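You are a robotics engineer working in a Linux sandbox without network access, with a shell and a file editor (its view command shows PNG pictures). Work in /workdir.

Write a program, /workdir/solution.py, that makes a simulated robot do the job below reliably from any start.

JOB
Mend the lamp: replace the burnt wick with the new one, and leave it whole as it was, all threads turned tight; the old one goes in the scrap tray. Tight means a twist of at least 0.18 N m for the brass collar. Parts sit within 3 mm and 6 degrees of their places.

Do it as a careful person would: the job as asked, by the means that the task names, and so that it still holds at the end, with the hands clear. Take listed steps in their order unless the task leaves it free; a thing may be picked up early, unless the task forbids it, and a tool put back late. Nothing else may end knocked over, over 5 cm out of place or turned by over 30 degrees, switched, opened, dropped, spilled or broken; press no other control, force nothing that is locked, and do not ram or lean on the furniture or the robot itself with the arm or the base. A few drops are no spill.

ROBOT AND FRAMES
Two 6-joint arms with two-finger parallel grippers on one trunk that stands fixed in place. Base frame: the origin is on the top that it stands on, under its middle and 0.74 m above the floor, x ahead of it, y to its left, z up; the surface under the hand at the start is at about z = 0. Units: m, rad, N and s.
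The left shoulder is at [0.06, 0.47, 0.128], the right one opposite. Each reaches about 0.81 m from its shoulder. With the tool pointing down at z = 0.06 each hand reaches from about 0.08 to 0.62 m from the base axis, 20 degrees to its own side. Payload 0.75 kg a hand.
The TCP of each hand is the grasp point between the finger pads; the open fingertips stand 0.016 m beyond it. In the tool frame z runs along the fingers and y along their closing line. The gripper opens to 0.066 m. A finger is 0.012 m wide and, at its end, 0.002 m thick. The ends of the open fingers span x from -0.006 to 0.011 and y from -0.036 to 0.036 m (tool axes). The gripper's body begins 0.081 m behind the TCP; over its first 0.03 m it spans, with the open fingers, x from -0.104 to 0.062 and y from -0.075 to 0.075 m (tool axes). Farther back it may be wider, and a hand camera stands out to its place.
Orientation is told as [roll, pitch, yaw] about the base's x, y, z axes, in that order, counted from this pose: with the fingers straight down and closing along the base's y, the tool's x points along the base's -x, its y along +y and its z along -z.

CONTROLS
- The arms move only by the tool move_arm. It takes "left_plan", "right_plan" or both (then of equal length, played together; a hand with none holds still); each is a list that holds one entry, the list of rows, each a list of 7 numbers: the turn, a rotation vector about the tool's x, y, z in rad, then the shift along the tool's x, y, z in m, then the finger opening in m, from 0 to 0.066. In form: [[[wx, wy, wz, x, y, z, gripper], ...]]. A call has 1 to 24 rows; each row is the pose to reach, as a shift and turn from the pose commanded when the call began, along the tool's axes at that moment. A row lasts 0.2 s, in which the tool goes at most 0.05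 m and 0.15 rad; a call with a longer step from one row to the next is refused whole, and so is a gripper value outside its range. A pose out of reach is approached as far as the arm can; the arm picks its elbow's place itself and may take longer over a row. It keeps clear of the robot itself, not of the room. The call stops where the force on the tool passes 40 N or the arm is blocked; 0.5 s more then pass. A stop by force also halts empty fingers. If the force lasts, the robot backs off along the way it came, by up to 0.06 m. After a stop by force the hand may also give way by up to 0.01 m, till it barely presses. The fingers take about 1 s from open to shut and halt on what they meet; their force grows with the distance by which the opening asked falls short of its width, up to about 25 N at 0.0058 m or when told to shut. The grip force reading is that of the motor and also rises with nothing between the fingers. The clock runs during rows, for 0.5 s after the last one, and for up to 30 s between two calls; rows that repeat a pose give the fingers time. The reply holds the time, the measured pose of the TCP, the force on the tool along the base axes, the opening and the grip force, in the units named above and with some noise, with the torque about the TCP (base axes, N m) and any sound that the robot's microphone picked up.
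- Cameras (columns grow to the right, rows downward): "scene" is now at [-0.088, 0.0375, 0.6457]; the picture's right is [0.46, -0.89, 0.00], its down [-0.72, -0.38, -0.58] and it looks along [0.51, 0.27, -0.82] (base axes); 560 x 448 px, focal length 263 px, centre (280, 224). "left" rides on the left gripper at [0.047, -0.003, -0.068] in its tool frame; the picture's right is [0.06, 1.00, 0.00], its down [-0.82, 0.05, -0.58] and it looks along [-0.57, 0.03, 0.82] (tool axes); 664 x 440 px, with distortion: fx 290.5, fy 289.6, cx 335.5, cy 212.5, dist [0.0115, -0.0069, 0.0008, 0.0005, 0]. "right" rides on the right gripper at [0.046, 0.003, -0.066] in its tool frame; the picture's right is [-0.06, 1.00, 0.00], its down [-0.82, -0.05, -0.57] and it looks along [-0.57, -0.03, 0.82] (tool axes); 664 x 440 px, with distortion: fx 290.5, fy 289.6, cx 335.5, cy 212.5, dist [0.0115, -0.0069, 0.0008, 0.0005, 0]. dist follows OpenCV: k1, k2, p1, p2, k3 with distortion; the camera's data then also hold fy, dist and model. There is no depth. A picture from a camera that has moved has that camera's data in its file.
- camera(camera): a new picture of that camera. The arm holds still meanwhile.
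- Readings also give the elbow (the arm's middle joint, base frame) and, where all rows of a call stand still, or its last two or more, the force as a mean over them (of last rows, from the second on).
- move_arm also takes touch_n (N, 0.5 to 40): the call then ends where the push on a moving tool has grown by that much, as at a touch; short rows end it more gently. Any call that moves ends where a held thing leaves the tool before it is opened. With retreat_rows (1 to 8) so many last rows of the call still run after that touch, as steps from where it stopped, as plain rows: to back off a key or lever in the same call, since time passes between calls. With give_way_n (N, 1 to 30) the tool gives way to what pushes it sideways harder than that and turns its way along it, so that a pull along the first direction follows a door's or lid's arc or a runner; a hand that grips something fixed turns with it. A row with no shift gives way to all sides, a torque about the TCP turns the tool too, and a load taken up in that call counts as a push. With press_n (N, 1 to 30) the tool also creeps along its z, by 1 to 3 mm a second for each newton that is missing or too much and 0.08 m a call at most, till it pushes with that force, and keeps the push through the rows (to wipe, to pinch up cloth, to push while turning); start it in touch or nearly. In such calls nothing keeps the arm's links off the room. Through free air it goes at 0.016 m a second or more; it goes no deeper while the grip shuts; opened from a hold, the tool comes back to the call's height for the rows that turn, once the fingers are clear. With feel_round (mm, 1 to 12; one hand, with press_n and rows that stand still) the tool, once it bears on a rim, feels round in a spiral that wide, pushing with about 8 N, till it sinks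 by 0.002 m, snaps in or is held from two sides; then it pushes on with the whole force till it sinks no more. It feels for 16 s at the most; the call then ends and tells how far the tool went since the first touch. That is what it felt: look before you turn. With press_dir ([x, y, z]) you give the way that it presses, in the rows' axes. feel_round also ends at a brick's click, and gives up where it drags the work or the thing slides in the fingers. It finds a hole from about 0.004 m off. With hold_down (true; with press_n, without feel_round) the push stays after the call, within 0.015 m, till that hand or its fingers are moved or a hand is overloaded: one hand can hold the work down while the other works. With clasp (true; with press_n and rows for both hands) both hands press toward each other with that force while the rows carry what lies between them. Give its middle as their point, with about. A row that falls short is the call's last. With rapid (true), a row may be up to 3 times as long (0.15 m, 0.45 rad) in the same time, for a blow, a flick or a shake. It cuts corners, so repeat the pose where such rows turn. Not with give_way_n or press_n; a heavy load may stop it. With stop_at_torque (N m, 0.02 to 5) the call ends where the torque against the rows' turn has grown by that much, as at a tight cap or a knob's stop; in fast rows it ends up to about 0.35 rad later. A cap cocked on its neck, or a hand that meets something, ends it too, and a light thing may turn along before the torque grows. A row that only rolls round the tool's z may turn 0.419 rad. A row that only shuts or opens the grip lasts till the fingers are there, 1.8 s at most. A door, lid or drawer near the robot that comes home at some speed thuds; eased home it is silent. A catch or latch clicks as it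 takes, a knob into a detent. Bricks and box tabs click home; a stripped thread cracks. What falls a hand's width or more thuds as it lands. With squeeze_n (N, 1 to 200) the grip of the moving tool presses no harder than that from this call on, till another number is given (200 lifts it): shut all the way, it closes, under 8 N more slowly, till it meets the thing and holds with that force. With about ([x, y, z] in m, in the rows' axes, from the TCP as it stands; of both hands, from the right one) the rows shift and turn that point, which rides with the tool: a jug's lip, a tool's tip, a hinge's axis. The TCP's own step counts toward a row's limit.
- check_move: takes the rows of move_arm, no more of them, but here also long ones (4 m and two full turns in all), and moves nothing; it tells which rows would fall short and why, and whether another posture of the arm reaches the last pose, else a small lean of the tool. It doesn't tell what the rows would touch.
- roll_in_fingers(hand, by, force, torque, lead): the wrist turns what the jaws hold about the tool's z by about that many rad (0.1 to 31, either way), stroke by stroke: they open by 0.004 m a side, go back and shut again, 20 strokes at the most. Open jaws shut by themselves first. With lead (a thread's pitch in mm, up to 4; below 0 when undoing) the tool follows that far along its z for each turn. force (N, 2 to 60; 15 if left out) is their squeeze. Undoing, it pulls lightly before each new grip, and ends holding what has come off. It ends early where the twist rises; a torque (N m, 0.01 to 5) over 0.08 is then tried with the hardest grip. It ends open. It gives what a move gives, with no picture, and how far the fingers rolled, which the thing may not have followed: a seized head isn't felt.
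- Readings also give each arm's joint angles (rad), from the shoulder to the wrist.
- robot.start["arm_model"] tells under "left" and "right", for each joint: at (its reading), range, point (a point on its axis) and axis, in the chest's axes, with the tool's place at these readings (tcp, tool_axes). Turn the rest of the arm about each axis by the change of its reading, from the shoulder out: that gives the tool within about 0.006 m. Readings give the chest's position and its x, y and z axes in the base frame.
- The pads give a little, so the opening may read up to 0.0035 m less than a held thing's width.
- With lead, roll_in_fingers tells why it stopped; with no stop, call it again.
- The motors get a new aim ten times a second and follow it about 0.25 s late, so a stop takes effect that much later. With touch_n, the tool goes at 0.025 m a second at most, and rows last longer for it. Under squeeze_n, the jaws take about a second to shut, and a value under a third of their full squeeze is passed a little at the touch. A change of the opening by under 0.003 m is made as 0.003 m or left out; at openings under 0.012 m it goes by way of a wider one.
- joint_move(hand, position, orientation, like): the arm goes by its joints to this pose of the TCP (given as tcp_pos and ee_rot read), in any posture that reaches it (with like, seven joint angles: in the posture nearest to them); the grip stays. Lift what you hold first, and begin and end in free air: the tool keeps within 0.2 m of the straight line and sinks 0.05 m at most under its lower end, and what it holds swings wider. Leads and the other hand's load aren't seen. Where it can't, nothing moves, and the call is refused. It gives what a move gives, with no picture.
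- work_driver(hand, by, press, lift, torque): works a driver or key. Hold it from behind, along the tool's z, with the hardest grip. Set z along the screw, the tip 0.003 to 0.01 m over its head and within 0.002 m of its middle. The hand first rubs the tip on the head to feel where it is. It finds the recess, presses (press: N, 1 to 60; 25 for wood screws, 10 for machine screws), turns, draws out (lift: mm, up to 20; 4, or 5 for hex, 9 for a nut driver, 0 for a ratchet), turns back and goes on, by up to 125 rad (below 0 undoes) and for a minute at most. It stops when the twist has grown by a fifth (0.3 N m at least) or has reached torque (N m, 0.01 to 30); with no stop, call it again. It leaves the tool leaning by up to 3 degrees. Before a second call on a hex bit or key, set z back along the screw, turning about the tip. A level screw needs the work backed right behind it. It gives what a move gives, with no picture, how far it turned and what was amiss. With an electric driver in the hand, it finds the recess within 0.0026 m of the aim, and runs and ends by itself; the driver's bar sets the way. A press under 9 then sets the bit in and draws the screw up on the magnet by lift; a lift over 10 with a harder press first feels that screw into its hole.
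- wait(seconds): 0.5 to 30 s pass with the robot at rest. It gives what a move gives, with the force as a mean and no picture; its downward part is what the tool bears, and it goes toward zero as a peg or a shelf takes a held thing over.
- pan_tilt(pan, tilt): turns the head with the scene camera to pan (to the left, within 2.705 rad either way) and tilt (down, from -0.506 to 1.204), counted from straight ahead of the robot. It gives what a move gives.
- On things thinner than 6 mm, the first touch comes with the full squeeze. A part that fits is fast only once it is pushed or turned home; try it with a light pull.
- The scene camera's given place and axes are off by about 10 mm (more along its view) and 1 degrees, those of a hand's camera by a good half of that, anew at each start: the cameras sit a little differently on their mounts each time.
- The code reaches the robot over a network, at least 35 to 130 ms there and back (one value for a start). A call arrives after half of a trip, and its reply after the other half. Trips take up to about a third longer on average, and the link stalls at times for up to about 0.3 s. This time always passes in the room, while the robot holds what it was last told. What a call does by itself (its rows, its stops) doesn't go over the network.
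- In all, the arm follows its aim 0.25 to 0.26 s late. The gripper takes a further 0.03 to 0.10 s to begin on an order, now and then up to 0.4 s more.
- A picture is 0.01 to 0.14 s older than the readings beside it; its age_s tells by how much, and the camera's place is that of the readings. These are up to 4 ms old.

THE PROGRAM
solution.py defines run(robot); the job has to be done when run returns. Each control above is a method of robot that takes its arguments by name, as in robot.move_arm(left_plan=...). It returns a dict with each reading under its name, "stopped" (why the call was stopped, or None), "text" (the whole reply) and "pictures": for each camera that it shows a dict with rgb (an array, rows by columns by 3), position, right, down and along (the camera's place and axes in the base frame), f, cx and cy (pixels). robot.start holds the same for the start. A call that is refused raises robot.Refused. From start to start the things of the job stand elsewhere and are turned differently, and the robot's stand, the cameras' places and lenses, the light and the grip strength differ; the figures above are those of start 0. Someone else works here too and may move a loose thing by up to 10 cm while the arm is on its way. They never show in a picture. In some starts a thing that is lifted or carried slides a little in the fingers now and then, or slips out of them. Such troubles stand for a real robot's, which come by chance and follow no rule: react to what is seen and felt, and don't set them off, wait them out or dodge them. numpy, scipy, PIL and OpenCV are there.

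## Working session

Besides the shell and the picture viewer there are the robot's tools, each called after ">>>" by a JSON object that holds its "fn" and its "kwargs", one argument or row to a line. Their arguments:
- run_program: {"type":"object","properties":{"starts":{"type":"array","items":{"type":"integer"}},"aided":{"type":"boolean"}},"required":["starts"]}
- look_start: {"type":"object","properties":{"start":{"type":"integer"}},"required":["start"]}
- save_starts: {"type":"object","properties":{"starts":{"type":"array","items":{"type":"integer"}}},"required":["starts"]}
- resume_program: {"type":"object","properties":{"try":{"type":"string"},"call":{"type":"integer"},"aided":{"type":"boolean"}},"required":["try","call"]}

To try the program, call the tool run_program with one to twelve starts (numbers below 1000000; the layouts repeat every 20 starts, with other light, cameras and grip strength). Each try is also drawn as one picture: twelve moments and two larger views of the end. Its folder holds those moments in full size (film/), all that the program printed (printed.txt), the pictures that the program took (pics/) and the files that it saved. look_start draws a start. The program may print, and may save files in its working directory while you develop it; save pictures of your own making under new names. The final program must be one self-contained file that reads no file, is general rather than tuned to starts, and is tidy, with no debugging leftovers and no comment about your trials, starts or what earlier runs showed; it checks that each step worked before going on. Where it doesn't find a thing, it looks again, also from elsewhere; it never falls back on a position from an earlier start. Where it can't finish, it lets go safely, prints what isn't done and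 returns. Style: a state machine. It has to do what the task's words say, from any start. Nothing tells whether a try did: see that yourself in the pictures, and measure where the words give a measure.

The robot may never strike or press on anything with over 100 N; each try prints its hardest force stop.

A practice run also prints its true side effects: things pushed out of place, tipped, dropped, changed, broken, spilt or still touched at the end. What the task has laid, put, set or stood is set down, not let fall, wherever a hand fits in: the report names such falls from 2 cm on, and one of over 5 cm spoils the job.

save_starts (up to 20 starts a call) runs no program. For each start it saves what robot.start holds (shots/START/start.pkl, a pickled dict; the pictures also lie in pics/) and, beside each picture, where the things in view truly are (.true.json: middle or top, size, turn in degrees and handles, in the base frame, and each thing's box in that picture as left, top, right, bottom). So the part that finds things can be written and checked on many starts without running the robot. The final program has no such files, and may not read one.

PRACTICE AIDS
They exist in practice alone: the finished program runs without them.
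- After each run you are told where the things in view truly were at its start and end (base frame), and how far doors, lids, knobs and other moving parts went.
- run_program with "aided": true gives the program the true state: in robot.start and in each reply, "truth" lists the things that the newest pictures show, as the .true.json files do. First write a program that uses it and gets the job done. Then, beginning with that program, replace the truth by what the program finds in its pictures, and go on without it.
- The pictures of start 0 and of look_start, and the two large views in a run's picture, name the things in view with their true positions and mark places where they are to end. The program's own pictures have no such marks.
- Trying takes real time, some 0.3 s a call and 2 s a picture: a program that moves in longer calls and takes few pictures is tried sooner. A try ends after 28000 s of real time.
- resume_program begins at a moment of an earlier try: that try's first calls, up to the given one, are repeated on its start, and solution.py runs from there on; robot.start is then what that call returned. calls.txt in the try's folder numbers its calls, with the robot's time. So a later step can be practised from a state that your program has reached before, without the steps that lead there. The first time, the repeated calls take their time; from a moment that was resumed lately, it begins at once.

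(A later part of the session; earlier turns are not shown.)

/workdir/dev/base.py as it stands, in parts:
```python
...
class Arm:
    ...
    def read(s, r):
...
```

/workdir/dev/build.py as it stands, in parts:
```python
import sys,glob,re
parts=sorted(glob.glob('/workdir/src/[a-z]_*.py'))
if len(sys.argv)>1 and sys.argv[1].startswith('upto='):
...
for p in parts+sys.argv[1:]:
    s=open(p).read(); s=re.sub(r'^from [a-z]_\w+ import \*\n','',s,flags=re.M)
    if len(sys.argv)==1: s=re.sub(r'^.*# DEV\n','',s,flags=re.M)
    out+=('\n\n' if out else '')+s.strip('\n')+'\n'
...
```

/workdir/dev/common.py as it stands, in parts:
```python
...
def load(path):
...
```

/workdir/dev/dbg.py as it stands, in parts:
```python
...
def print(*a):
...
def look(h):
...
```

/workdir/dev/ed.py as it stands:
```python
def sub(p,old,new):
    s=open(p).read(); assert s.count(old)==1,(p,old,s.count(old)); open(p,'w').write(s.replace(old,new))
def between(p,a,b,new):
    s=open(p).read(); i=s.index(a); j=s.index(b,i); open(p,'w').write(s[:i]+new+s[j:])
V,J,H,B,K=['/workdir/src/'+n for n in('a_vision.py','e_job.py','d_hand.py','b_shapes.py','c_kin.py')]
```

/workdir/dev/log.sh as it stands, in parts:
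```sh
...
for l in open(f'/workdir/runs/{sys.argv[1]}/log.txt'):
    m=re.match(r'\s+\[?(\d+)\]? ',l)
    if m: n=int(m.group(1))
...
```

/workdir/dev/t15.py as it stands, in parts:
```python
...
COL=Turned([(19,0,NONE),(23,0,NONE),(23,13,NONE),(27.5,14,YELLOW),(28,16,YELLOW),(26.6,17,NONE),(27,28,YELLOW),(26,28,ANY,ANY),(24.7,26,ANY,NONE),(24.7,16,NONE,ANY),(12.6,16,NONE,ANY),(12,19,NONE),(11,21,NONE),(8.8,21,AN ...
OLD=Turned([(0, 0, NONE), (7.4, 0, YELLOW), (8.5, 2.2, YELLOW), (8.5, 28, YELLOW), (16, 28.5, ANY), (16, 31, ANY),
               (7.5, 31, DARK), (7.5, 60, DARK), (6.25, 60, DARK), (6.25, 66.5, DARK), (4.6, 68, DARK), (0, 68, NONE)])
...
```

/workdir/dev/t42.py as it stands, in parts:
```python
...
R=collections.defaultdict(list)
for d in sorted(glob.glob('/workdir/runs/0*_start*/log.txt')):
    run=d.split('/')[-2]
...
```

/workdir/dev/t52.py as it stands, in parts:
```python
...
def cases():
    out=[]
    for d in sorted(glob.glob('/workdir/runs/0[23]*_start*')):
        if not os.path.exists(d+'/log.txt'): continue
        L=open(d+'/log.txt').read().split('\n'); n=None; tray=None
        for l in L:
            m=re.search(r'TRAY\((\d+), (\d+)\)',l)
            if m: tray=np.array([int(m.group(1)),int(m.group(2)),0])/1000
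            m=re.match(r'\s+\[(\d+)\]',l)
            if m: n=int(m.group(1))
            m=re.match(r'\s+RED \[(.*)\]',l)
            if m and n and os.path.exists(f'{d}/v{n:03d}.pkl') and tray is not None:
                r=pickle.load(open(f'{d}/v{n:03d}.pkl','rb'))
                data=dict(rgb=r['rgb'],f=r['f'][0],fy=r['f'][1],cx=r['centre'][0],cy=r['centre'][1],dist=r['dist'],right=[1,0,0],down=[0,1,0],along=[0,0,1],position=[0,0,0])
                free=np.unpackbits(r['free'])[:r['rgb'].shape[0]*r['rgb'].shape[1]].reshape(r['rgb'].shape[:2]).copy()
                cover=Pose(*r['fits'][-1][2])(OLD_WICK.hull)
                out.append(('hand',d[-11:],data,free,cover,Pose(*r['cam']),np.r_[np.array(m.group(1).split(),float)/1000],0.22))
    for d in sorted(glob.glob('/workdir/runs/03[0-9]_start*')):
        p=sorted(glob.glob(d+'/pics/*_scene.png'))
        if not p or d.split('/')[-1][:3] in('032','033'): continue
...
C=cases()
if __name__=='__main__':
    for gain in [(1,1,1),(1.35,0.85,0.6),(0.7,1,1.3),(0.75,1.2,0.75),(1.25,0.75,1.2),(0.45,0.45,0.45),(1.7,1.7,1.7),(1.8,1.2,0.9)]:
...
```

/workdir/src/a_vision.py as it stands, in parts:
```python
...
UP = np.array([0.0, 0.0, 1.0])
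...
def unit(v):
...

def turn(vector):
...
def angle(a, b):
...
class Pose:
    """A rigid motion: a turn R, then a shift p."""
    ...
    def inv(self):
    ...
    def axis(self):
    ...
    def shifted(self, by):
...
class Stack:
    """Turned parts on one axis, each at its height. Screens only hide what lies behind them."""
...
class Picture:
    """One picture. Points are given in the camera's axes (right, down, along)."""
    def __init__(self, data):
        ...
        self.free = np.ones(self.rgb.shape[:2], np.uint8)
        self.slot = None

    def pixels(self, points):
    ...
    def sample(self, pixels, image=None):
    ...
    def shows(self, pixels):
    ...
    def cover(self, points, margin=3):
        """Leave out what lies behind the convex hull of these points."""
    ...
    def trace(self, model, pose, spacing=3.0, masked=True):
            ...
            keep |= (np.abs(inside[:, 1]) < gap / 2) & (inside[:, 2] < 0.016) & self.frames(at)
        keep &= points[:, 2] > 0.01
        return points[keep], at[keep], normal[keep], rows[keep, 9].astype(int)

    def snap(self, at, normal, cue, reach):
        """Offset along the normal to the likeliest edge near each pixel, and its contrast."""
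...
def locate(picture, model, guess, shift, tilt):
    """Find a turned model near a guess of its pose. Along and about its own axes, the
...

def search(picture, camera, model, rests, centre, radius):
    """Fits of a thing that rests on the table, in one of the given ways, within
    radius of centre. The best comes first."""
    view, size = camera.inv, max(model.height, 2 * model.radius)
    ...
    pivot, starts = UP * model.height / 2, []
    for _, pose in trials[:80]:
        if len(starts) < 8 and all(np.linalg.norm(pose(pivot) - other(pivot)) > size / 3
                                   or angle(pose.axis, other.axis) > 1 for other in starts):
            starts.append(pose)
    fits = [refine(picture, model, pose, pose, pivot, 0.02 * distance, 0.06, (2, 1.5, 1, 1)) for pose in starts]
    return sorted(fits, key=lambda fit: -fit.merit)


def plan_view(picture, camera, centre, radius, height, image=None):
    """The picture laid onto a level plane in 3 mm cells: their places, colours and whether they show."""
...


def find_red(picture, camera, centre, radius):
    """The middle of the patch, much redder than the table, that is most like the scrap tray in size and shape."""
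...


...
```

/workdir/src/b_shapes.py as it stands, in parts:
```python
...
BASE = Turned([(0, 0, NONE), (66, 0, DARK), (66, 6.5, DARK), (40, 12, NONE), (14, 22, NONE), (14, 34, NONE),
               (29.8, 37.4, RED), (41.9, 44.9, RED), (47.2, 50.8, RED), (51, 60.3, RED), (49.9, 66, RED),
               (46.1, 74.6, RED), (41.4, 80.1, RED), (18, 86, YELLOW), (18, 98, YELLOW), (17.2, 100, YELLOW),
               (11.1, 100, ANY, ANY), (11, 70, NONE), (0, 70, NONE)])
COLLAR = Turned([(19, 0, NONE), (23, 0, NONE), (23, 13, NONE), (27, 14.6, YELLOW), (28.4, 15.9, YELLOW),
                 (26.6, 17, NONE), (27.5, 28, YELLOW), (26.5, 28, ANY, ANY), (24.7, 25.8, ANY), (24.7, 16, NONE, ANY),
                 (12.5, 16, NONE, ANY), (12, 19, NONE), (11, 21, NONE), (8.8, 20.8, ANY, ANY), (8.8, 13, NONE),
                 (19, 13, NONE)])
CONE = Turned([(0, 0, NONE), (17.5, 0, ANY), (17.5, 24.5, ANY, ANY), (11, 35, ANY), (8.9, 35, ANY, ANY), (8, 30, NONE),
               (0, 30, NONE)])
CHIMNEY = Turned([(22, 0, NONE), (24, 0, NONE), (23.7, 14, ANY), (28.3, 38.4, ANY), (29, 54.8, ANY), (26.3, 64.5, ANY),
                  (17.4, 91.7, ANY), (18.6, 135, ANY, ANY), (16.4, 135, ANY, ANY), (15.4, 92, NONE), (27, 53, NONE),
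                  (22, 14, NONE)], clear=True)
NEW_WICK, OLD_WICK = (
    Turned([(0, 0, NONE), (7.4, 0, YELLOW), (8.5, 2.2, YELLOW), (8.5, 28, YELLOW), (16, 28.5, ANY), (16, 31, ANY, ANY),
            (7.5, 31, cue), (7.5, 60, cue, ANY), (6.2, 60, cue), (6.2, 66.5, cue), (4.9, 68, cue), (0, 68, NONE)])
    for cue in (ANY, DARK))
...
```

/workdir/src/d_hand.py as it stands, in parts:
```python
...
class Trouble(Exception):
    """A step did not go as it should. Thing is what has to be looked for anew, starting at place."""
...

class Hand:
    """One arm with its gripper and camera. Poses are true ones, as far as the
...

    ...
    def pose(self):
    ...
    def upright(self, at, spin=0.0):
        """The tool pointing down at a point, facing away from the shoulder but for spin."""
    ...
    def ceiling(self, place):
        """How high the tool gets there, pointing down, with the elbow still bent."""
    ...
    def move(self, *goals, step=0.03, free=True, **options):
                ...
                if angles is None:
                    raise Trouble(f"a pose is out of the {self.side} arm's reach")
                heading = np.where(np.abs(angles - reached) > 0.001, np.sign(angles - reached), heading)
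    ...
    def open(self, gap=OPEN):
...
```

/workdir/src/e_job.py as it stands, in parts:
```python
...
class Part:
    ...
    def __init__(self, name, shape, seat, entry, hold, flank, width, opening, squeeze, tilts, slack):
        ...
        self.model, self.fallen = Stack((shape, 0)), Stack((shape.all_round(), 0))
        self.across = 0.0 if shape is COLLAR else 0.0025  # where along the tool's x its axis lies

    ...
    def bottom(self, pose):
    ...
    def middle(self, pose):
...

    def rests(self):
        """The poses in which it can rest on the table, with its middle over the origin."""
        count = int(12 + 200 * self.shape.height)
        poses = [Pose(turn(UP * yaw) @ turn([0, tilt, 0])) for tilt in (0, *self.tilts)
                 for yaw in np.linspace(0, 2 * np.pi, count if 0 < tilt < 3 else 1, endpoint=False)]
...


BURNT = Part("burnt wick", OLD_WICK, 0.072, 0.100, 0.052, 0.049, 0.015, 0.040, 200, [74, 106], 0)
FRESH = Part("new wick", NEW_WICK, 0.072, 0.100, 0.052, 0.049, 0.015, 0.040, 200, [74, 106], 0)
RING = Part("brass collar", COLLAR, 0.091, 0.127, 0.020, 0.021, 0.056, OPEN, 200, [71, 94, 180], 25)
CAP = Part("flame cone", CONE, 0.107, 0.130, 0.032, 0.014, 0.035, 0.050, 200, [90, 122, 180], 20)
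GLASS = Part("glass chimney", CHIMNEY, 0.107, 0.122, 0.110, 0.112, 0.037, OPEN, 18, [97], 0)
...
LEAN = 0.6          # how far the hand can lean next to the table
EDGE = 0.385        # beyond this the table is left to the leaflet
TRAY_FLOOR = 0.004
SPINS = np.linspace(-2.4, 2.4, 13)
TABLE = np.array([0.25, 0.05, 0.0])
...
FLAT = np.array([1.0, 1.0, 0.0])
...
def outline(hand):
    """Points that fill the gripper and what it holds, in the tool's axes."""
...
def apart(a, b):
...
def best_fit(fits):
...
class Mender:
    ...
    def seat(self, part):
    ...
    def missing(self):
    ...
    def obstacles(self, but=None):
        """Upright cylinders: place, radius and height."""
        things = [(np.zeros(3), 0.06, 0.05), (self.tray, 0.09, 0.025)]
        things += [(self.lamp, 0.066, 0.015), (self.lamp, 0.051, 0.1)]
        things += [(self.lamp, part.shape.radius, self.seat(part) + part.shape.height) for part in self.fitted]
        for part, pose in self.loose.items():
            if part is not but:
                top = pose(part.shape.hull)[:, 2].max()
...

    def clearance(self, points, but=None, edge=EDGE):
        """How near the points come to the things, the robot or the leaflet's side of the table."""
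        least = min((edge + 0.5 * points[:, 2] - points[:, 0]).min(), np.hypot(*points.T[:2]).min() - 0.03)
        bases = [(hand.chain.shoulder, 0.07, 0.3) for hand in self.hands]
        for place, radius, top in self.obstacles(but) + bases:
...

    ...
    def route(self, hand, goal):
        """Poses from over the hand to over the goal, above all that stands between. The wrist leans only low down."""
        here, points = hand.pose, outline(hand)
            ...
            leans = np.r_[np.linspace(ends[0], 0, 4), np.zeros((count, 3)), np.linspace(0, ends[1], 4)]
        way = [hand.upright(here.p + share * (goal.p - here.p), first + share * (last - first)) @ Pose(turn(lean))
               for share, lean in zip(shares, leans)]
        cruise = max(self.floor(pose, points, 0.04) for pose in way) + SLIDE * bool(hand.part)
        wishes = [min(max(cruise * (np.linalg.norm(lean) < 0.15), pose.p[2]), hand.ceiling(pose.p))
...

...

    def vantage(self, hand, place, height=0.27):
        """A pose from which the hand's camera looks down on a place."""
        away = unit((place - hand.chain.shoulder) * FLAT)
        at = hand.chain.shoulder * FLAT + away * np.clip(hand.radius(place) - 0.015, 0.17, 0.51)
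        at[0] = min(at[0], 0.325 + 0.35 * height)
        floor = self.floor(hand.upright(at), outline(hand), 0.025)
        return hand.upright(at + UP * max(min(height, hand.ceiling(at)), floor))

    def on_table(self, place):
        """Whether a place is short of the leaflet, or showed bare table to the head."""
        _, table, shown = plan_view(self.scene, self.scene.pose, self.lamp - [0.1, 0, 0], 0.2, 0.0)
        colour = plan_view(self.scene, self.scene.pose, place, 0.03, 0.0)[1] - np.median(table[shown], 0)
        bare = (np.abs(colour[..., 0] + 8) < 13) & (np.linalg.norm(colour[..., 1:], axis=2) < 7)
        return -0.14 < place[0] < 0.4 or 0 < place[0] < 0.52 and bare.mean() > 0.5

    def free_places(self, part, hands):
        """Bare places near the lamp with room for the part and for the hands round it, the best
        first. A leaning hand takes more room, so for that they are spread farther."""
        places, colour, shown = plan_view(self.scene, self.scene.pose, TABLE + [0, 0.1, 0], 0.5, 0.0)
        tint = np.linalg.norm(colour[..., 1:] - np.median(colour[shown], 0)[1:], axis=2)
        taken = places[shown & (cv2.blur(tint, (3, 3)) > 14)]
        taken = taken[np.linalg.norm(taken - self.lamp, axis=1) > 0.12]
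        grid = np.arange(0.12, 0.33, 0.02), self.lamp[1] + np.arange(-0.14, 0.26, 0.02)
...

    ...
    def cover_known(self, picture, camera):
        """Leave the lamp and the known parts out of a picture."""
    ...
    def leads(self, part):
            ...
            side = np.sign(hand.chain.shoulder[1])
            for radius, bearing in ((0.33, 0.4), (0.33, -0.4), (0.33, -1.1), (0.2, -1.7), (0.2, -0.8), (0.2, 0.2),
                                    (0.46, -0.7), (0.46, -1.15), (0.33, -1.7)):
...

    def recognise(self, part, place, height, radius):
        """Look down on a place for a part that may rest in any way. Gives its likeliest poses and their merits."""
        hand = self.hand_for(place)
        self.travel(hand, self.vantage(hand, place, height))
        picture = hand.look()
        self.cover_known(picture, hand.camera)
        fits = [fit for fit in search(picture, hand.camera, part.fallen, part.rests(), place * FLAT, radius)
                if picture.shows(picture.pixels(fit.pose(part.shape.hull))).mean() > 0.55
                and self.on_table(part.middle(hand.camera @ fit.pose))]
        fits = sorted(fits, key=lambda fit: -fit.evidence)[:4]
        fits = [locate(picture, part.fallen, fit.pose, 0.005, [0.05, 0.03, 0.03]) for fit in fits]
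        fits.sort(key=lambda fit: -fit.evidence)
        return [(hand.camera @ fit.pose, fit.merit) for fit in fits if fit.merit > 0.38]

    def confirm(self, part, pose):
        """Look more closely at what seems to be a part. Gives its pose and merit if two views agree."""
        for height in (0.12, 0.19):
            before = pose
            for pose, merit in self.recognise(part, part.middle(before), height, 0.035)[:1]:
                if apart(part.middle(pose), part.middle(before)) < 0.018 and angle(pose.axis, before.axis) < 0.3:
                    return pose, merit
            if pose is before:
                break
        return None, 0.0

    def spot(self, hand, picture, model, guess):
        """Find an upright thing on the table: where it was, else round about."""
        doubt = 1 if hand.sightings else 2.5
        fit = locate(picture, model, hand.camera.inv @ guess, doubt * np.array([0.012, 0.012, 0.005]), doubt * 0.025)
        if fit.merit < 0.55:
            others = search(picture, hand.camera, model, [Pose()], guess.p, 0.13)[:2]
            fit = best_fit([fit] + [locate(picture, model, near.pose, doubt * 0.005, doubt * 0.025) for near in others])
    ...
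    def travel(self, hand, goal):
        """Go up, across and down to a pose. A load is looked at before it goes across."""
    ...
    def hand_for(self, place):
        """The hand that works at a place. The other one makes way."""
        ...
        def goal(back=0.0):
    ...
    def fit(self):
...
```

```bash
cd /workdir && nproc && cat > dev/fb.py <<'E'
"""bench of pictures of fallen parts"""
import glob,re,pickle,os,sys,time
src=''.join(re.sub(r'^from [a-z]_\w+ import \*\n','',open(p).read(),flags=re.M)+'\n' for p in sorted(glob.glob(os.environ.get('SRC','/workdir/src')+'/[a-z]_*.py')))
exec(src)
PARTS=dict(CONE=CAP,CHIM=GLASS,COL=RING,NEW=FRESH,OLD=BURNT)
def picture_of(r):
    R,p=r['cam']; pic=Picture(dict(rgb=r['rgb'],f=r['f'][0],fy=r['f'][1],cx=r['centre'][0],cy=r['centre'][1],dist=r['dist'],right=R[:,0],down=R[:,1],along=R[:,2],position=p))
    pic.free=np.unpackbits(r['free']).reshape(pic.free.shape).copy(); return pic,Pose(R,p)
def collect():
    out=[]
    for d in sorted(glob.glob('/workdir/runs/0*_start*')):
        if not os.path.exists(d+'/log.txt'): continue
        truth={}; at={}; n=0
        for l in open(d+'/log.txt'):
            m=re.match(r'\s+\[?(\d+)\]? ',l)
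            if m: n=int(m.group(1))
            for name,x,y,z,yaw,t in re.findall(r'(\w+)\((-?\d+), (-?\d+)\) z(-?\d+) y(-?\d+) t(\d+)',l): truth[name]=tuple(map(int,(x,y,z,yaw,t)))
            m=re.match(r'\s+\[(\d+)\] (CONE|CHIMNEY|COLLAR|NEW_WICK|OLD_WICK)_ ',l)
            if m: at[n]=(dict(CONE='CONE',CHIMNEY='CHIM',COLLAR='COL',NEW_WICK='NEW',OLD_WICK='OLD')[m.group(2)],dict(truth))
        for n,(name,tr) in at.items():
            f=f'{d}/v{n:03d}.pkl'
            if os.path.exists(f) and name in tr and 'BASE' in tr: out.append((f,name,tr))
    return out
def prepare(case):
    f,name,tr=case; r=pickle.load(open(f,'rb')); pic,cam=picture_of(r); part=PARTS[name]
    lamp=np.r_[tr['BASE'][:2],0]/1000; pic.cover(cam.inv(BASE.hull+lamp))
    for k,v in tr.items():
        if k in PARTS and k!=name and v[4]<10: pic.cover(cam.inv(PARTS[k].shape.hull+np.array(v[:3])/1000))
    place=np.r_[tr[name][:2],0]/1000
    at=pic.pixels(cam.inv(place+UP*0.017)[None]); vis=bool(pic.shows(at)[0]) and cam.inv(place)[2]>0.5*np.linalg.norm(cam.inv(place))
    return pic,cam,part,place,vis,r
if __name__=='__main__':
    C=collect(); rows={}
    keep=[]
    for c in C:
        try: pic,cam,part,place,vis,r=prepare(c)
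        except Exception as e: continue
        t=c[2][c[1]]
        if t[2]>30 or r['gap']<0.04 or cam.p[2]<0.15: continue
        keep.append((c,vis,float(np.linalg.norm(cam.p-place))))
        rows.setdefault((c[0].split('/')[-2],c[1],t[:2],t[4]),[]).append((int(c[0][-7:-4]),vis))
    pickle.dump(keep,open('/workdir/dev/fb.pkl','wb'))
    for k,v in rows.items(): print(k,sum(x[1] for x in v),'of',len(v))
E
cd dev && python3 fb.py
```

```text
2
('023_start16', 'NEW', (112, 285), 106) 3 of 3
('023_start16', 'COL', (210, 195), 0) 2 of 2
('023_start16', 'CONE', (-59, 217), 90) 0 of 15
('023_start16', 'CHIM', (337, 281), 98) 2 of 2
('023_start16', 'NEW', (140, 131), 0) 2 of 2
('023_start16', 'CHIM', (261, 316), 98) 2 of 3
('023_start16', 'CHIM', (324, 16), 0) 2 of 2
('024_start16', 'NEW', (112, 285), 106) 3 of 3
('024_start16', 'COL', (210, 195), 0) 2 of 2
('024_start16', 'CONE', (-59, 217), 90) 2 of 4
('024_start16', 'CHIM', (337, 281), 98) 2 of 2
('024_start16', 'NEW', (121, 192), 74) 4 of 4
('024_start16', 'CONE', (146, 65), 0) 2 of 2
('024_start16', 'CHIM', (296, 316), 98) 6 of 7
('024_start16', 'NEW', (119, 168), 0) 2 of 2
('024_start16', 'CHIM', (260, 316), 98) 2 of 3
('025_start16', 'NEW', (112, 285), 106) 3 of 3
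('025_start16', 'COL', (210, 195), 0) 2 of 2
('025_start16', 'CONE', (-59, 217), 90) 3 of 7
('025_start16', 'CHIM', (337, 281), 98) 2 of 2
('025_start16', 'NEW', (121, 193), 74) 1 of 1
('025_start16', 'CHIM', (300, 308), 98) 2 of 2
('025_start16', 'CHIM', (300, 315), 98) 0 of 1
('025_start16', 'CHIM', (277, 302), 98) 0 of 1
('025_start16', 'CHIM', (282, 304), 98) 0 of 2
('025_start16', 'CHIM', (280, 314), 98) 1 of 4
('025_start16', 'CHIM', (281, 323), 98) 1 of 2
('025_start16', 'CHIM', (279, 316), 98) 0 of 4
('025_start16', 'CHIM', (237, 316), 98) 0 of 2
('025_start16', 'CHIM', (280, 316), 98) 0 of 2
('025_start16', 'CHIM', (237, 312), 98) 0 of 4
('025_start16', 'CHIM', (281, 315), 98) 0 of 4
('025_start16', 'CHIM', (278, 313), 98) 0 of 2
('025_start16', 'CHIM', (279, 313), 98) 0 of 2
('025_start16', 'CHIM', (285, 313), 98) 0 of 2
('025_start16', 'CHIM', (278, 319), 98) 0 of 2
('025_start16', 'CHIM', (275, 296), 98) 1 of 2
('025_start16', 'CHIM', (306, 34), 0) 2 of 2
('026_start16', 'NEW', (112, 285), 106) 3 of 3
('026_start16', 'COL', (210, 195), 0) 2 of 2
('026_start16', 'CONE', (-59, 217), 90) 4 of 6
('026_start16', 'CHIM', (337, 281), 98) 2 of 2
('026_start16', 'NEW', (152, 95), 74) 1 of 1
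('026_start16', 'CONE', (93, 181), 90) 2 of 2
('026_start16', 'CHIM', (0, 268), 98) 1 of 1
('026_start16', 'CONE', (148, 66), 90) 2 of 2
('027_start17', 'COL', (81, 241), 0) 2 of 2
('027_start17', 'COL', (81, 243), 0) 2 of 2
('027_start7', 'COL', (64, 110), 0) 2 of 2
('027_start7', 'CONE', (121, 196), 0) 2 of 2
('029_start24', 'NEW', (49, -126), 0) 2 of 2
('029_start25', 'CHIM', (306, 240), 0) 2 of 2
('030_start36', 'CONE', (120, 218), 0) 2 of 2
('031_start40', 'NEW', (365, 65), 106) 2 of 2
('031_start46', 'COL', (232, 179), 0) 14 of 14
('031_start46', 'COL', (216, 169), 0) 2 of 2
('032_start46', 'COL', (241, 227), 0) 2 of 2
('033_start40', 'NEW', (3, 210), 106) 1 of 1
('036_start70', 'COL', (157, -27), 0) 2 of 2
('038_start92', 'CHIM', (204, 189), 98) 17 of 36
('045_start99', 'CONE', (148, 175), 90) 48 of 111
('045_start99', 'CONE', (106, 175), 90) 3 of 3
```

```bash
cd /workdir/dev && cat > fb1.py <<'E'
from fb import *
from multiprocessing import Pool
cv2.setNumThreads(1)
def dense(part):
    poses=[Pose(turn(UP*yaw)@turn([0,tilt,0])) for tilt in (0,*part.tilts) for yaw in np.linspace(0,2*np.pi,36 if 0<tilt<3 else 1,endpoint=False)]
    return [p.shifted(-part.middle(p)*FLAT-UP*part.bottom(p)) for p in poses]
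def work(k):
    c,vis,dist=k
    pic,cam,part,place,vis,r=prepare(c)
    t=np.radians(c[2][c[1]][4])
    rests=[p for p in dense(part) if abs(angle(p.axis,UP)-t)<0.12]
    fits=[]
    for p in rests:
        fits+=search(pic,cam,part.fallen,[p],place,0.012)[:1]
    fits=[f for f in fits if apart(part.middle(cam@f.pose),place)<0.03]
    fits=sorted(fits,key=lambda f:-f.merit)[:4]
    if not fits: return None
    b=best_fit([locate(pic,part.fallen,f.pose,0.005,[0.05,0.03,0.03]) for f in fits]); w=cam@b.pose
    return dict(merit=b.merit,count=b.count,R=w.R,p=w.p)
if __name__=='__main__':
    K=pickle.load(open('fb.pkl','rb'))
    V=[]; cnt={}
    for k in K:
        key=(k[0][1],k[0][2][k[0][1]][:2],k[1]); cnt[key]=cnt.get(key,0)+1
        if k[1] and k[2]<0.42 and cnt[key]<=26: V.append(k)
    t=time.time()
    with Pool(2) as p: G=p.map(work,V,1)
    pickle.dump(list(zip(V,G)),open('fb1.pkl','wb')); print(len(V),time.time()-t)
    rows={}
    for k,g in zip(V,G):
        if g: rows.setdefault((k[0][1],k[0][2][k[0][1]][:2],k[0][2][k[0][1]][4]),[]).append('%.2f/%d'%(g['merit'],np.degrees(np.arctan2(g['R'][1,2],g['R'][0,2]))))
    for k,v in rows.items():
        if k[2]: print(k,' '.join(v))
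E
OMP_NUM_THREADS=1 OPENBLAS_NUM_THREADS=1 timeout 570 python3 fb1.py
```

```text
146 99.49613213539124
('NEW', (112, 285), 106) 0.76/-163 0.67/-163 0.76/-162 0.79/-162 0.69/-163 0.76/-162 0.77/-163 0.71/-163 0.77/-162 0.77/-163 0.70/-163 0.77/-162
('CHIM', (337, 281), 98) 0.72/-30 0.59/-30 0.69/-30 0.59/-30 0.69/-30 0.58/-30 0.70/-30 0.59/-30
('CHIM', (261, 316), 98) 0.64/-40 0.56/-40
('CONE', (-59, 217), 90) 0.64/71 0.60/73 0.60/73 0.63/72 0.54/72 0.68/75 0.58/73 0.61/73 0.53/73
('NEW', (121, 192), 74) 0.65/-78 0.74/-78 0.61/-79 0.60/-78
('CHIM', (296, 316), 98) 0.63/-10 0.63/-9 0.66/-9 0.62/-10 0.61/-10 0.60/-10
('CHIM', (260, 316), 98) 0.64/-37 0.56/-37
('NEW', (121, 193), 74) 0.63/-77
('CHIM', (300, 308), 98) 0.63/-8 0.60/-8
('CHIM', (281, 323), 98) 0.62/-16
('CHIM', (280, 314), 98) 0.58/-14
('CHIM', (275, 296), 98) 0.55/-6
('NEW', (152, 95), 74) 0.62/-75
('CONE', (93, 181), 90) 0.52/72 0.49/73
('CHIM', (0, 268), 98) 0.76/-129
('CONE', (148, 66), 90) 0.53/-77 0.56/-77
('NEW', (365, 65), 106) 0.77/38 0.75/39
('NEW', (3, 210), 106) 0.71/-146
('CHIM', (204, 189), 98) 0.52/-127 0.54/-127 0.52/-127 0.61/-127 0.63/-127 0.79/-127 0.63/43 0.72/-128 0.67/-128 0.61/-125 0.59/-127
('CONE', (148, 175), 90) 0.51/56 0.65/-31 0.59/-31 0.50/-119 0.65/-30 0.42/149 0.44/-120 0.48/56 0.63/-31 0.58/-31 0.68/-29 0.34/160 0.43/-120 0.51/56 0.67/-31 0.58/-28 0.66/-30 0.37/149 0.43/-119 0.51/-120 0.64/-31 0.57/-31
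('CONE', (106, 175), 90) 0.68/125 0.61/125 0.57/125
```

```bash
cd /workdir/dev && cat > fb2.py <<'E'
from fb import *
from multiprocessing import Pool
cv2.setNumThreads(1)
import inspect
S=src[src.index('def search('):src.index('def plan_view')]
def variant(top,most,ang,tilt=0.06):
    g=dict(globals()); s=S.replace('trials[:80]',f'trials[:{top}]').replace('len(starts) < 8',f'len(starts) < {most}').replace('other.axis) > 1 ',f'other.axis) > {ang} ').replace('distance, 0.06,',f'distance, {tilt},')
    exec(s,g); return g['search']
def rests(part,count,heights=(0,)):
    poses=[Pose(turn(UP*yaw)@turn([0,tilt,0])) for tilt in (0,*part.tilts) for yaw in np.linspace(0,2*np.pi,count if 0<tilt<3 else 1,endpoint=False)]
    return [p.shifted(-part.middle(p)*FLAT+UP*(h-part.bottom(p))) for p in poses for h in heights]
def finish(pic,cam,part,fits,n=4):
    fits=[f for f in fits if pic.shows(pic.pixels(f.pose(part.shape.hull))).mean()>0.55]
    fits=sorted(fits,key=lambda f:-f.evidence)[:n]
    fits=[locate(pic,part.fallen,f.pose,0.005,[0.05,0.03,0.03]) for f in fits]
    return sorted(fits,key=lambda f:-f.evidence)
def old(pic,cam,part,c,r): return finish(pic,cam,part,search(pic,cam,part.fallen,part.rests(),c,r))
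s2=variant(300,24,0.45)
def more(pic,cam,part,c,r): return finish(pic,cam,part,s2(pic,cam,part.fallen,part.rests(),c,r))
s3=variant(300,16,0.45,0.08)
def two(pic,cam,part,c,r):
    fits=sorted(search(pic,cam,part.fallen,part.rests(),c,r),key=lambda f:-f.evidence); places=[]
    for f in list(fits):
        p=part.middle(cam@f.pose)
        if len(places)<2 and all(apart(p,q)>0.03 for q in places):
            places.append(p); fits+=s3(pic,cam,part.fallen,rests(part,32,(-0.008,0,0.008)),p*FLAT,0.0)
    return finish(pic,cam,part,fits)
def dens(pic,cam,part,c,r): return finish(pic,cam,part,s2(pic,cam,part.fallen,rests(part,32),c,r))
REF={(148,175):-31,(204,189):-127}
def work(a):
    (k,g),name=a; c,vis,dist=k
    pic,cam,part,place,vis,r=prepare(c)
    rng=np.random.default_rng(int(c[0][-7:-4]))
    mid=part.middle(Pose(g['R'],g['p']))*FLAT; far=dist>0.3
    t=time.time(); fits=globals()[name](pic,cam,part,mid+np.r_[rng.normal(size=2),0]*(0.03 if far else 0.006),0.2 if far else 0.035); t=time.time()-t
    if not fits: return False,False,0,t
    w=cam@fits[0].pose; ax=g['R'][:,2]; key=c[2][c[1]][:2]
    if key in REF and c[2][c[1]][4]: ax=np.r_[np.cos(np.radians(REF[key])),np.sin(np.radians(REF[key])),np.cos(np.radians(c[2][c[1]][4]))]
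    at=apart(part.middle(w),mid)<0.03
    return at,at and angle(w.axis,ax)<0.3,fits[0].merit,t
if __name__=='__main__':
    D=[x for x in pickle.load(open('fb1.pkl','rb')) if x[1]]
    cnt={}; E=[]
    for k,g in D:
        key=(k[0][1],k[0][2][k[0][1]][:2]); cnt[key]=cnt.get(key,0)+1
        if cnt[key]<=(22 if key[1] in REF else 9 if key[0]=='CONE' else 2): E.append((k,g))
    for name in sys.argv[1:]:
        with Pool(2) as p: R=p.map(work,[(x,name) for x in E],1)
        out={}
        for (k,g),r in zip(E,R): out.setdefault((k[0][1],'far' if k[2]>0.3 else 'near'),[]).append(r)
        print(name,' | '.join('%s %s n%d at%d ok%d t%.1f'%(*k,len(v),sum(x[0] for x in v),sum(x[1] for x in v),np.mean([x[3] for x in v])) for k,v in sorted(out.items())),flush=True)
E
OMP_NUM_THREADS=1 OPENBLAS_NUM_THREADS=1 timeout 575 python3 fb2.py old more two
```

```text
old CHIM far n15 at12 ok11 t6.4 | CHIM near n16 at14 ok10 t1.4 | COL far n8 at8 ok8 t14.8 | COL near n8 at8 ok8 t3.5 | CONE far n17 at16 ok7 t9.6 | CONE near n27 at25 ok19 t2.4 | NEW far n6 at6 ok5 t14.8 | NEW near n9 at9 ok9 t2.6
```

```bash
cd /workdir/dev && pkill -f fb2.py; (OMP_NUM_THREADS=1 OPENBLAS_NUM_THREADS=1 nohup python3 fb2.py more two > fb2.out 2>&1 &) ; sleep 570; cat fb2.out
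```

```text
more CHIM far n15 at14 ok13 t8.4 | CHIM near n16 at15 ok10 t2.2 | COL far n8 at8 ok8 t19.0 | COL near n8 at8 ok8 t4.8 | CONE far n17 at16 ok10 t11.0 | CONE near n27 at24 ok24 t3.0 | NEW far n6 at6 ok6 t17.4 | NEW near n9 at9 ok9 t3.6
```

```bash
sleep 400; cat /workdir/dev/fb2.out
```

```text
more CHIM far n15 at14 ok13 t8.4 | CHIM near n16 at15 ok10 t2.2 | COL far n8 at8 ok8 t19.0 | COL near n8 at8 ok8 t4.8 | CONE far n17 at16 ok10 t11.0 | CONE near n27 at24 ok24 t3.0 | NEW far n6 at6 ok6 t17.4 | NEW near n9 at9 ok9 t3.6
two CHIM far n15 at14 ok11 t7.0 | CHIM near n16 at13 ok10 t2.2 | COL far n8 at8 ok8 t18.2 | COL near n8 at8 ok8 t5.5 | CONE far n17 at17 ok17 t10.9 | CONE near n27 at26 ok23 t3.5 | NEW far n6 at6 ok6 t16.8 | NEW near n9 at9 ok9 t4.4
```

```bash
cd /workdir/dev && cat > fb3.py <<'E'
from fb2 import *
def both(pic,cam,part,c,r):
    fits=sorted(s2(pic,cam,part.fallen,part.rests(),c,r),key=lambda f:-f.evidence); places=[]
    for f in list(fits):
        p=part.middle(cam@f.pose)
        if len(places)<2 and all(apart(p,q)>0.03 for q in places):
            places.append(p); fits+=s3(pic,cam,part.fallen,rests(part,max(32,int(12+400*part.shape.height)),(-0.008,0,0.008)),p*FLAT,0.0)
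    return finish(pic,cam,part,fits)
def work(a):
    k,g=a; c,vis,dist=k
    pic,cam,part,place,vis,r=prepare(c)
    rng=np.random.default_rng(int(c[0][-7:-4]))
    mid=part.middle(Pose(g['R'],g['p']))*FLAT; far=dist>0.3
    fits=both(pic,cam,part,mid+np.r_[rng.normal(size=2),0]*(0.03 if far else 0.006),0.2 if far else 0.035)
    def d(w,m,n): return '%.2f/%d d%d a%d t%d sh%.2f'%(m,n,1000*apart(part.middle(w),mid),np.degrees(np.arctan2(w.axis[1],w.axis[0])),np.degrees(angle(w.axis,UP)),pic.shows(pic.pixels((cam.inv@w)(part.shape.hull))).mean())
    G=Pose(g['R'],g['p'])
    ok=fits and angle((cam@fits[0].pose).axis,G.axis)<0.3
    return None if ok else f"{c[0][-20:]} {dist:.2f} REF {d(G,g['merit'],g['count'])} :: "+' ; '.join(d(cam@f.pose,f.merit,f.count) for f in fits[:2])
if __name__=='__main__':
    D=[x for x in pickle.load(open('fb1.pkl','rb')) if x[1] and x[0][0][1]=='CHIM']
    with Pool(2) as p: R=p.map(work,D,1)
    print(len(D)); [print(r) for r in R if r]
E
OMP_NUM_THREADS=1 OPENBLAS_NUM_THREADS=1 timeout 570 python3 fb3.py
```

```text
41
25_start16/v1006.pkl 0.15 REF 0.62/199 d0 a-16 t96 sh0.39 :: 0.27/183 d44 a-119 t96 sh0.62 ; 0.26/198 d7 a163 t97 sh0.67
25_start16/v1231.pkl 0.15 REF 0.58/197 d0 a-14 t96 sh0.38 :: 0.26/204 d10 a162 t96 sh0.64 ; 0.23/235 d29 a147 t97 sh0.82
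25_start16/v1384.pkl 0.16 REF 0.55/187 d0 a-6 t96 sh0.37 :: 0.24/196 d7 a-174 t97 sh0.62 ; 0.22/196 d7 a-175 t94 sh0.63
026_start16/v529.pkl 0.18 REF 0.76/156 d0 a-129 t98 sh0.43 :: 0.27/169 d8 a53 t94 sh0.59 ; 0.26/171 d8 a53 t94 sh0.59
038_start92/v468.pkl 0.34 REF 0.72/57 d0 a-128 t96 sh0.50 :: 0.35/202 d137 a86 t101 sh0.79 ; 0.23/91 d24 a-97 t95 sh0.67
038_start92/v493.pkl 0.39 REF 0.67/65 d0 a-128 t94 sh0.41 :: 0.30/65 d14 a40 t98 sh0.64 ; 0.27/67 d36 a3 t98 sh0.57
038_start92/v555.pkl 0.18 REF 0.61/167 d0 a-125 t98 sh0.49 :: 0.31/194 d9 a53 t96 sh0.73 ; 0.30/174 d10 a53 t96 sh0.62
038_start92/v557.pkl 0.17 REF 0.59/178 d0 a-127 t97 sh0.45 :: 0.30/174 d11 a53 t98 sh0.56 ; 0.30/186 d10 a53 t98 sh0.62
```

```bash
cd /workdir/dev && cat > e9.py <<'E'
from ed import *
sub(V,'''def search(picture, camera, model, rests, centre, radius):
    """Fits of a thing that rests on the table, in one of the given ways, within
    radius of centre. The best comes first."""''','''def search(picture, camera, model, rests, centre, radius, most=8):
    """Fits, up to so many, of a thing that rests on the table, in one of the given
    ways, within radius of centre. The best comes first."""''')
sub(V,'''    for _, pose in trials[:80]:
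        if len(starts) < 8 and all(np.linalg.norm(pose(pivot) - other(pivot)) > size / 3
                                   or angle(pose.axis, other.axis) > 1 for other in starts):''','''    for _, pose in trials[:80 + 10 * len(rests)]:
        if len(starts) < most and all(np.linalg.norm(pose(pivot) - other(pivot)) > size / 3
                                      or angle(pose.axis, other.axis) > 0.45 for other in starts):''')
sub(V,'80 + 10 * len(rests)','10 * most')
sub(V,'''def find_red(''','''def tint(picture, camera, points):
    """How far the colour that the picture has at these points lies from the table's."""
    _, colour, shown = plan_view(picture, camera, points.mean(0), 0.2, 0.0)
    own = picture.sample(picture.pixels(camera.inv(points))[None])[0]
    return np.linalg.norm((np.median(own, 0) - np.median(colour[shown], 0))[1:])


def find_red(''')
sub(J,'''    def rests(self):
        """The poses in which it can rest on the table, with its middle over the origin."""
        count = int(12 + 200 * self.shape.height)
''','''    def rests(self, fineness=1.0):
        """The poses in which it can rest on the table, with its middle over the origin."""
        count = int(fineness * (12 + 200 * self.shape.height))
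''')
sub(J,'''        self.across = 0.0''','''        self.pale = shape in (CONE, CHIMNEY)
        self.across = 0.0''')
sub(H,'''class Hand:''','''class OutOfReach(Trouble):
    """A move was not begun, because the arm cannot make it."""


class Hand:''')
sub(H,'raise Trouble(f"a pose is out of the','raise OutOfReach(f"a pose is out of the')
sub(J,'''EDGE = 0.385        # beyond this the table is left to the leaflet
''','''EDGE = 0.385        # beyond this the table is left to the leaflet
SIDE = 0.57         # how far the hands go to either side, little more than the arms' bases stand
''')
between(J,'    def recognise(','    def confirm(','''    def recognise(self, part, place, height, radius):
        """Look down on a place for a part that may rest in any way. Gives its likeliest poses and their merits."""
        hand = self.hand_for(place)
        try:
            self.travel(hand, self.vantage(hand, place, height))
        except OutOfReach:
            return []
        picture, camera = hand.look(), hand.camera
        self.cover_known(picture, camera)

        def likely(fits):
            return sorted((fit for fit in fits if self.may_be(part, fit, picture, camera)), key=lambda f: -f.evidence)

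        fits, places = likely(search(picture, camera, part.fallen, part.rests(), place * FLAT, radius, 24)), []
        for middle in [part.middle(camera @ fit.pose) * FLAT for fit in fits]:
            if len(places) < 2 and all(apart(middle, other) > 0.03 for other in places):
                places.append(middle)
        rests = [rest.shifted(UP * z) for rest in part.rests(1.7) for z in (-0.008, 0, 0.008)]
        fits = likely(fits + [fit for at in places for fit in search(picture, camera, part.fallen, rests, at, 0, 16)])
        fits = likely(locate(picture, part.fallen, fit.pose, 0.005, [0.05, 0.03, 0.03]) for fit in fits[:4])
        return [(camera @ fit.pose, fit.merit) for fit in fits if fit.merit > 0.38]

    def may_be(self, part, fit, picture, camera):
        """Whether a fit is well in view, lies on the table and, for steel or glass, has no colour of its own."""
        pose, shown = camera @ fit.pose, picture.shows(picture.pixels(fit.pose(part.shape.hull)))
        if shown.mean() < (0.33 if fit.count > 120 else 0.55) or not self.on_table(part.middle(pose)):
            return False
        inner = (pose(part.shape.hull[shown]) + part.middle(pose)) / 2
        return not part.pale or apart(part.middle(pose), self.tray) < 0.09 or tint(picture, camera, inner) < 12

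''')
between(J,'    def vantage(','    def free_places(','''    def vantage(self, hand, place, height=0.27):
        """A pose from which the hand's camera looks down on a place, clear of the mast, the leaflet and the walls."""
        away = unit((place - hand.chain.shoulder) * FLAT)
        for radius in np.linspace(np.clip(hand.radius(place) - 0.015, 0.17, 0.51), 0.17, 35):
            at = hand.chain.shoulder * FLAT + away * radius
            if np.linalg.norm(at) > 0.18:
                break
        at = np.clip(at, [-0.1, -SIDE, 0], [0.325 + 0.35 * height, SIDE, 0])
        floor = self.floor(hand.upright(at), outline(hand), 0.025)
        return hand.upright(at + UP * max(min(height, hand.ceiling(at)), floor))

    def on_table(self, place):
        """Whether a place is between the arms and short of the leaflet, or a little beyond on bare table."""
        if abs(place[1]) > SIDE + 0.05 or not -0.14 < place[0] < 0.52:
            return False
        if place[0] < 0.4:
            return True
        _, table, shown = plan_view(self.scene, self.scene.pose, self.lamp - [0.1, 0, 0], 0.2, 0.0)
        colour = plan_view(self.scene, self.scene.pose, place, 0.03, 0.0)[1] - np.median(table[shown], 0)
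        return ((np.abs(colour[..., 0] + 8) < 13) & (np.linalg.norm(colour[..., 1:], axis=2) < 7)).mean() > 0.5

''')
sub(J,'''        """Upright cylinders: place, radius and height."""''','''        """Upright cylinders: place, radius and height. A missing part may still be on the lamp."""''')
sub(J,'''        things += [(self.lamp, part.shape.radius, self.seat(part) + part.shape.height) for part in self.fitted]
''','''        things += [(self.lamp, part.shape.radius, self.seat(part) + part.shape.height)
                   for part in self.fitted + self.missing()]
''')
sub(J,'''        """How near the points come to the things, the robot or the leaflet's side of the table."""
        least = min((edge + 0.5 * points[:, 2] - points[:, 0]).min(), np.hypot(*points.T[:2]).min() - 0.03)
''','''        """How near the points come to the things, the robot, the walls or the leaflet's side of the table."""
        x, y, z = points.T
        least = np.min([edge + 0.5 * z - x, SIDE + 0.15 - np.abs(y), np.hypot(x, y) - 0.03])
''')
sub(J,'''        way = [hand.upright(here.p + share * (goal.p - here.p), first + share * (last - first)) @ Pose(turn(lean))
               for share, lean in zip(shares, leans)]
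''','''        places, nearest = here.p + np.outer(shares, goal.p - here.p), min(hand.radius(here.p), hand.radius(goal.p), 0.2)
        for place in places:
            place += unit((place - hand.chain.shoulder) * FLAT) * max(nearest - hand.radius(place), 0)
        way = [hand.upright(place, first + share * (last - first)) @ Pose(turn(lean))
               for place, share, lean in zip(places, shares, leans)]
''')
sub(J,'''"""Poses from over the hand to over the goal, above all that stands between. The wrist leans only low down."""''','''"""Poses from over the hand to over the goal, round the arm's base and above all that
        stands between. The wrist leans only low down."""''')
sub(J,"((0.33, 0.4), (0.33, -0.4),","((0.33, 0.2), (0.33, -0.4),")
sub(J,"tint = np.linalg.norm(colour[..., 1:] - np.median(colour[shown], 0)[1:], axis=2)\n        taken = places[shown & (cv2.blur(tint, (3, 3)) > 14)]","hue = np.linalg.norm(colour[..., 1:] - np.median(colour[shown], 0)[1:], axis=2)\n        taken = places[shown & (cv2.blur(hue, (3, 3)) > 14)]")
E
PYTHONPATH=. python3 e9.py && cat > fb4.py <<'E'
from fb import *
np.set_printoptions(precision=1,suppress=True,linewidth=200)
T={}
def t(pic,cam,part,pose):
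    shown=pic.shows(pic.pixels((cam.inv@pose)(part.shape.hull)))
    return tint(pic,cam,(pose(part.shape.hull[shown])+part.middle(pose))/2) if shown.mean()>0.33 else np.nan
for k,g in pickle.load(open('fb1.pkl','rb')):
    if g and k[0][1] in('CONE','CHIM'):
        pic,cam,part,place,vis,r=prepare(k[0]); T.setdefault((k[0][1],k[0][2][k[0][1]][:2]),[]).append(t(pic,cam,part,Pose(g['R'],g['p'])))
for k,v in T.items(): print(k,np.round(np.nanmax(v),1),end='; ')
F=[]
for c,vis,dist in pickle.load(open('fb.pkl','rb')):
    if c[1] in('CONE','CHIM'):
        pic,cam,part,place,vis,r=prepare(c)
        for a,b,(R,p),gs,m in r['fits']:
            w=cam@Pose(R,p)
            if a[0][0].endswith('_') and m>0.45 and apart(part.middle(w),place)>0.07: F.append((round(m,2),c[1],tuple(int(x) for x in (part.middle(w)[:2]*100).round()),round(float(t(pic,cam,part,w)),0)))
print(); print(len(F),'false; pass tint:',[f for f in sorted(F,reverse=True) if f[3]<12][:25])
E
python3 fb4.py 2>&1 | tail -5
```

```text
('CHIM', (337, 281)) 6.8; ('CHIM', (261, 316)) 6.4; ('CHIM', (324, 16)) 7.6; ('CONE', (-59, 217)) 7.5; ('CONE', (146, 65)) 4.4; ('CHIM', (296, 316)) 8.3; ('CHIM', (260, 316)) 6.1; ('CHIM', (300, 308)) 6.5; ('CHIM', (281, 323)) 5.9; ('CHIM', (280, 314)) 5.8; ('CHIM', (275, 296)) 5.2; ('CHIM', (306, 34)) 7.7; ('CONE', (93, 181)) 7.3; ('CHIM', (0, 268)) 3.5; ('CONE', (148, 66)) 4.2; ('CONE', (121, 196)) 2.2; ('CHIM', (306, 240)) 5.7; ('CONE', (120, 218)) 3.9; ('CHIM', (204, 189)) 9.0; ('CONE', (148, 175)) 6.2; ('CONE', (106, 175)) 1.0; 
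116 false; pass tint: [(0.71, 'CONE', (47, 5), 5.0), (0.7, 'CONE', (48, 4), 3.0), (0.69, 'CONE', (48, 4), 5.0), (0.69, 'CONE', (48, 4), 4.0), (0.68, 'CONE', (47, 5), 5.0), (0.65, 'CONE', (50, 2), 6.0), (0.65, 'CONE', (48, 4), 3.0), (0.65, 'CONE', (0, 2), 5.0), (0.64, 'CONE', (46, 3), 3.0), (0.64, 'CHIM', (36, -62), 11.0), (0.63, 'CONE', (46, 3), 4.0), (0.61, 'CONE', (48, 4), 5.0), (0.61, 'CONE', (46, 3), 4.0), (0.61, 'CONE', (0, 2), 5.0), (0.6, 'CONE', (50, 3), 6.0), (0.6, 'CONE', (49, 2), 6.0), (0.6, 'CONE', (46, 4), 4.0), (0.59, 'CONE', (48, 4), 4.0), (0.59, 'CONE', (47, 5), 5.0), (0.59, 'CONE', (47, 3), 4.0), (0.58, 'CONE', (48, 4), 6.0), (0.58, 'CHIM', (20, -18), 8.0), (0.57, 'CONE', (50, 3), 6.0), (0.57, 'CONE', (50, 3), 3.0), (0.57, 'CONE', (50, 3), 1.0)]
```

```bash
cd /workdir/dev && cat > e10.py <<'E'
from ed import *
sub(V,'''    """How far the colour that the picture has at these points lies from the table's."""
    _, colour, shown = plan_view(picture, camera, points.mean(0), 0.2, 0.0)
    own = picture.sample(picture.pixels(camera.inv(points))[None])[0]
    return np.linalg.norm((np.median(own, 0) - np.median(colour[shown], 0))[1:])
''','''    """How far the picture's colour at these points lies from the table's, allowing for a colour cast."""
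    _, colour, shown = plan_view(picture, camera, points.mean(0), 0.2, 0.0)
    own, table = picture.sample(picture.pixels(camera.inv(points))[None])[0], np.median(colour[shown], 0)
    return np.linalg.norm((np.median(own, 0) - table)[1:]) - 0.3 * np.linalg.norm(table[1:])
''')
sub(J,'''        if abs(place[1]) > SIDE + 0.05 or not -0.14 < place[0] < 0.52:
            return False
''','''        clear = min(np.hypot(*place[:2]) - 0.055, *(hand.radius(place) - 0.1 for hand in self.hands))
        if clear < 0 or abs(place[1]) > SIDE + 0.03 or not -0.14 < place[0] < 0.52:
            return False
''')
sub(J,"tint(picture, camera, inner) < 12","tint(picture, camera, inner) < 11")
E
PYTHONPATH=. python3 e10.py && cat > fb5.py <<'E'
from fb import *
from multiprocessing import Pool
cv2.setNumThreads(1)
G=globals()
def work(f):
    r=pickle.load(open(f,'rb')); out=[]
    r['rgb']=np.uint8(np.clip(r['rgb']*3.2,0,255)); pic,cam=picture_of(r)
    pic.slot=Pose(*r['mount']),r['gap']
    for a,b,(R,p),(gR,gp),m in r['fits']:
        if m<0.5 or a[0][0].endswith('_') or r['gap']<0.039: continue
        model=Stack(*[(G[n],z) for n,z in a],screens=[(G[n],z) for n,z in b]); ref=Pose(R,p)
        F=locate(pic,model,Pose(gR,gp),*((0.003,0.03) if b and a[0][0]!='BASE' else (np.array([.012,.012,.005]),0.025)))
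        piv=UP*model.height/2
        out.append((a[0][0]+('@lamp' if b and a[0][0]!='BASE' else ''),F.merit,F.count,np.linalg.norm(F.pose(piv)-ref(piv))*1000))
    return out
if __name__=='__main__':
    fs=sorted(glob.glob('/workdir/runs/038_start93/v*.pkl'))
    with Pool(2) as p: R=sum(p.map(work,fs),[])
    for k in sorted({r[0] for r in R}):
        v=np.array([r[1:] for r in R if r[0]==k]); print(k,len(v),'merit',np.percentile(v[:,0],[0,25,50,100]).round(2),'n',np.median(v[:,1]),'err',np.percentile(v[:,2],[50,75,100]).round(1))
E
export OMP_NUM_THREADS=1 OPENBLAS_NUM_THREADS=1; python3 fb5.py; cp -r ../src /tmp/src_g && python3 - <<'E'
from ed import *
p='/tmp/src_g/a_vision.py'
sub(p,'''        self.slot = None
''','''        self.glare = cv2.erode(np.float32(self.rgb.min(2) > 240), np.ones((7, 7), np.uint8))
        self.slot = None
''')
sub(p,'''        keep &= points[:, 2] > 0.01
''','''        keep &= points[:, 2] > 0.01
        if masked and keep.any():
            keep &= self.sample(at[None], self.glare)[0] < 0.5
''')
E
echo glare-masked; SRC=/tmp/src_g python3 fb5.py
```

```text
BASE 55 merit [0.32 0.43 0.49 0.72] n 92.0 err [2.4 3.2 6.5]
CHIMNEY 5 merit [0.02 0.02 0.03 0.08] n 226.0 err [ 8.8 14.1 23.3]
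CHIMNEY@lamp 11 merit [0.06 0.08 0.1  0.14] n 232.0 err [ 3.9  4.3 11.9]
COLLAR 15 merit [0.46 0.52 0.55 0.6 ] n 695.0 err [0.1 0.2 0.4]
COLLAR@lamp 27 merit [0.36 0.48 0.49 0.57] n 678.0 err [0.2 0.3 0.8]
CONE 5 merit [0.32 0.34 0.36 0.51] n 173.0 err [0.3 0.3 0.4]
CONE@lamp 5 merit [0.57 0.61 0.61 0.63] n 176.0 err [0.7 0.7 1. ]
NEW_WICK 4 merit [0.48 0.48 0.49 0.52] n 135.0 err [3.1 3.9 4.1]
NEW_WICK@lamp 1 merit [0.66 0.66 0.66 0.66] n 142.0 err [0.3 0.3 0.3]
OLD_WICK 2 merit [0.73 0.75 0.78 0.83] n 98.5 err [3.1 4.4 5.7]
OLD_WICK@lamp 3 merit [0.59 0.6  0.6  0.6 ] n 144.0 err [0.8 1.  1.3]
glare-masked
BASE 55 merit [0.39 0.49 0.55 0.72] n 78.0 err [2.4 3.4 6.5]
CHIMNEY 5 merit [0.   0.   0.   0.61] n 0.0 err [1.1 2.1 4.7]
CHIMNEY@lamp 11 merit [0.5  0.63 0.67 0.73] n 44.0 err [3.5 4.3 5.7]
COLLAR 15 merit [0.49 0.54 0.56 0.64] n 665.0 err [0.1 0.2 0.4]
COLLAR@lamp 27 merit [0.45 0.5  0.51 0.59] n 644.0 err [0.2 0.3 0.7]
CONE 5 merit [0.41 0.53 0.56 0.6 ] n 112.0 err [0.3 0.4 6.5]
CONE@lamp 5 merit [0.58 0.61 0.61 0.63] n 176.0 err [0.7 0.7 1.1]
NEW_WICK 4 merit [0.56 0.6  0.65 0.68] n 99.5 err [3.7 4.  4.4]
NEW_WICK@lamp 1 merit [0.66 0.66 0.66 0.66] n 142.0 err [0.2 0.2 0.2]
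OLD_WICK 2 merit [0.73 0.75 0.78 0.83] n 98.5 err [3.1 4.4 5.7]
OLD_WICK@lamp 3 merit [0.59 0.6  0.6  0.6 ] n 144.0 err [0.8 1.  1.3]
```

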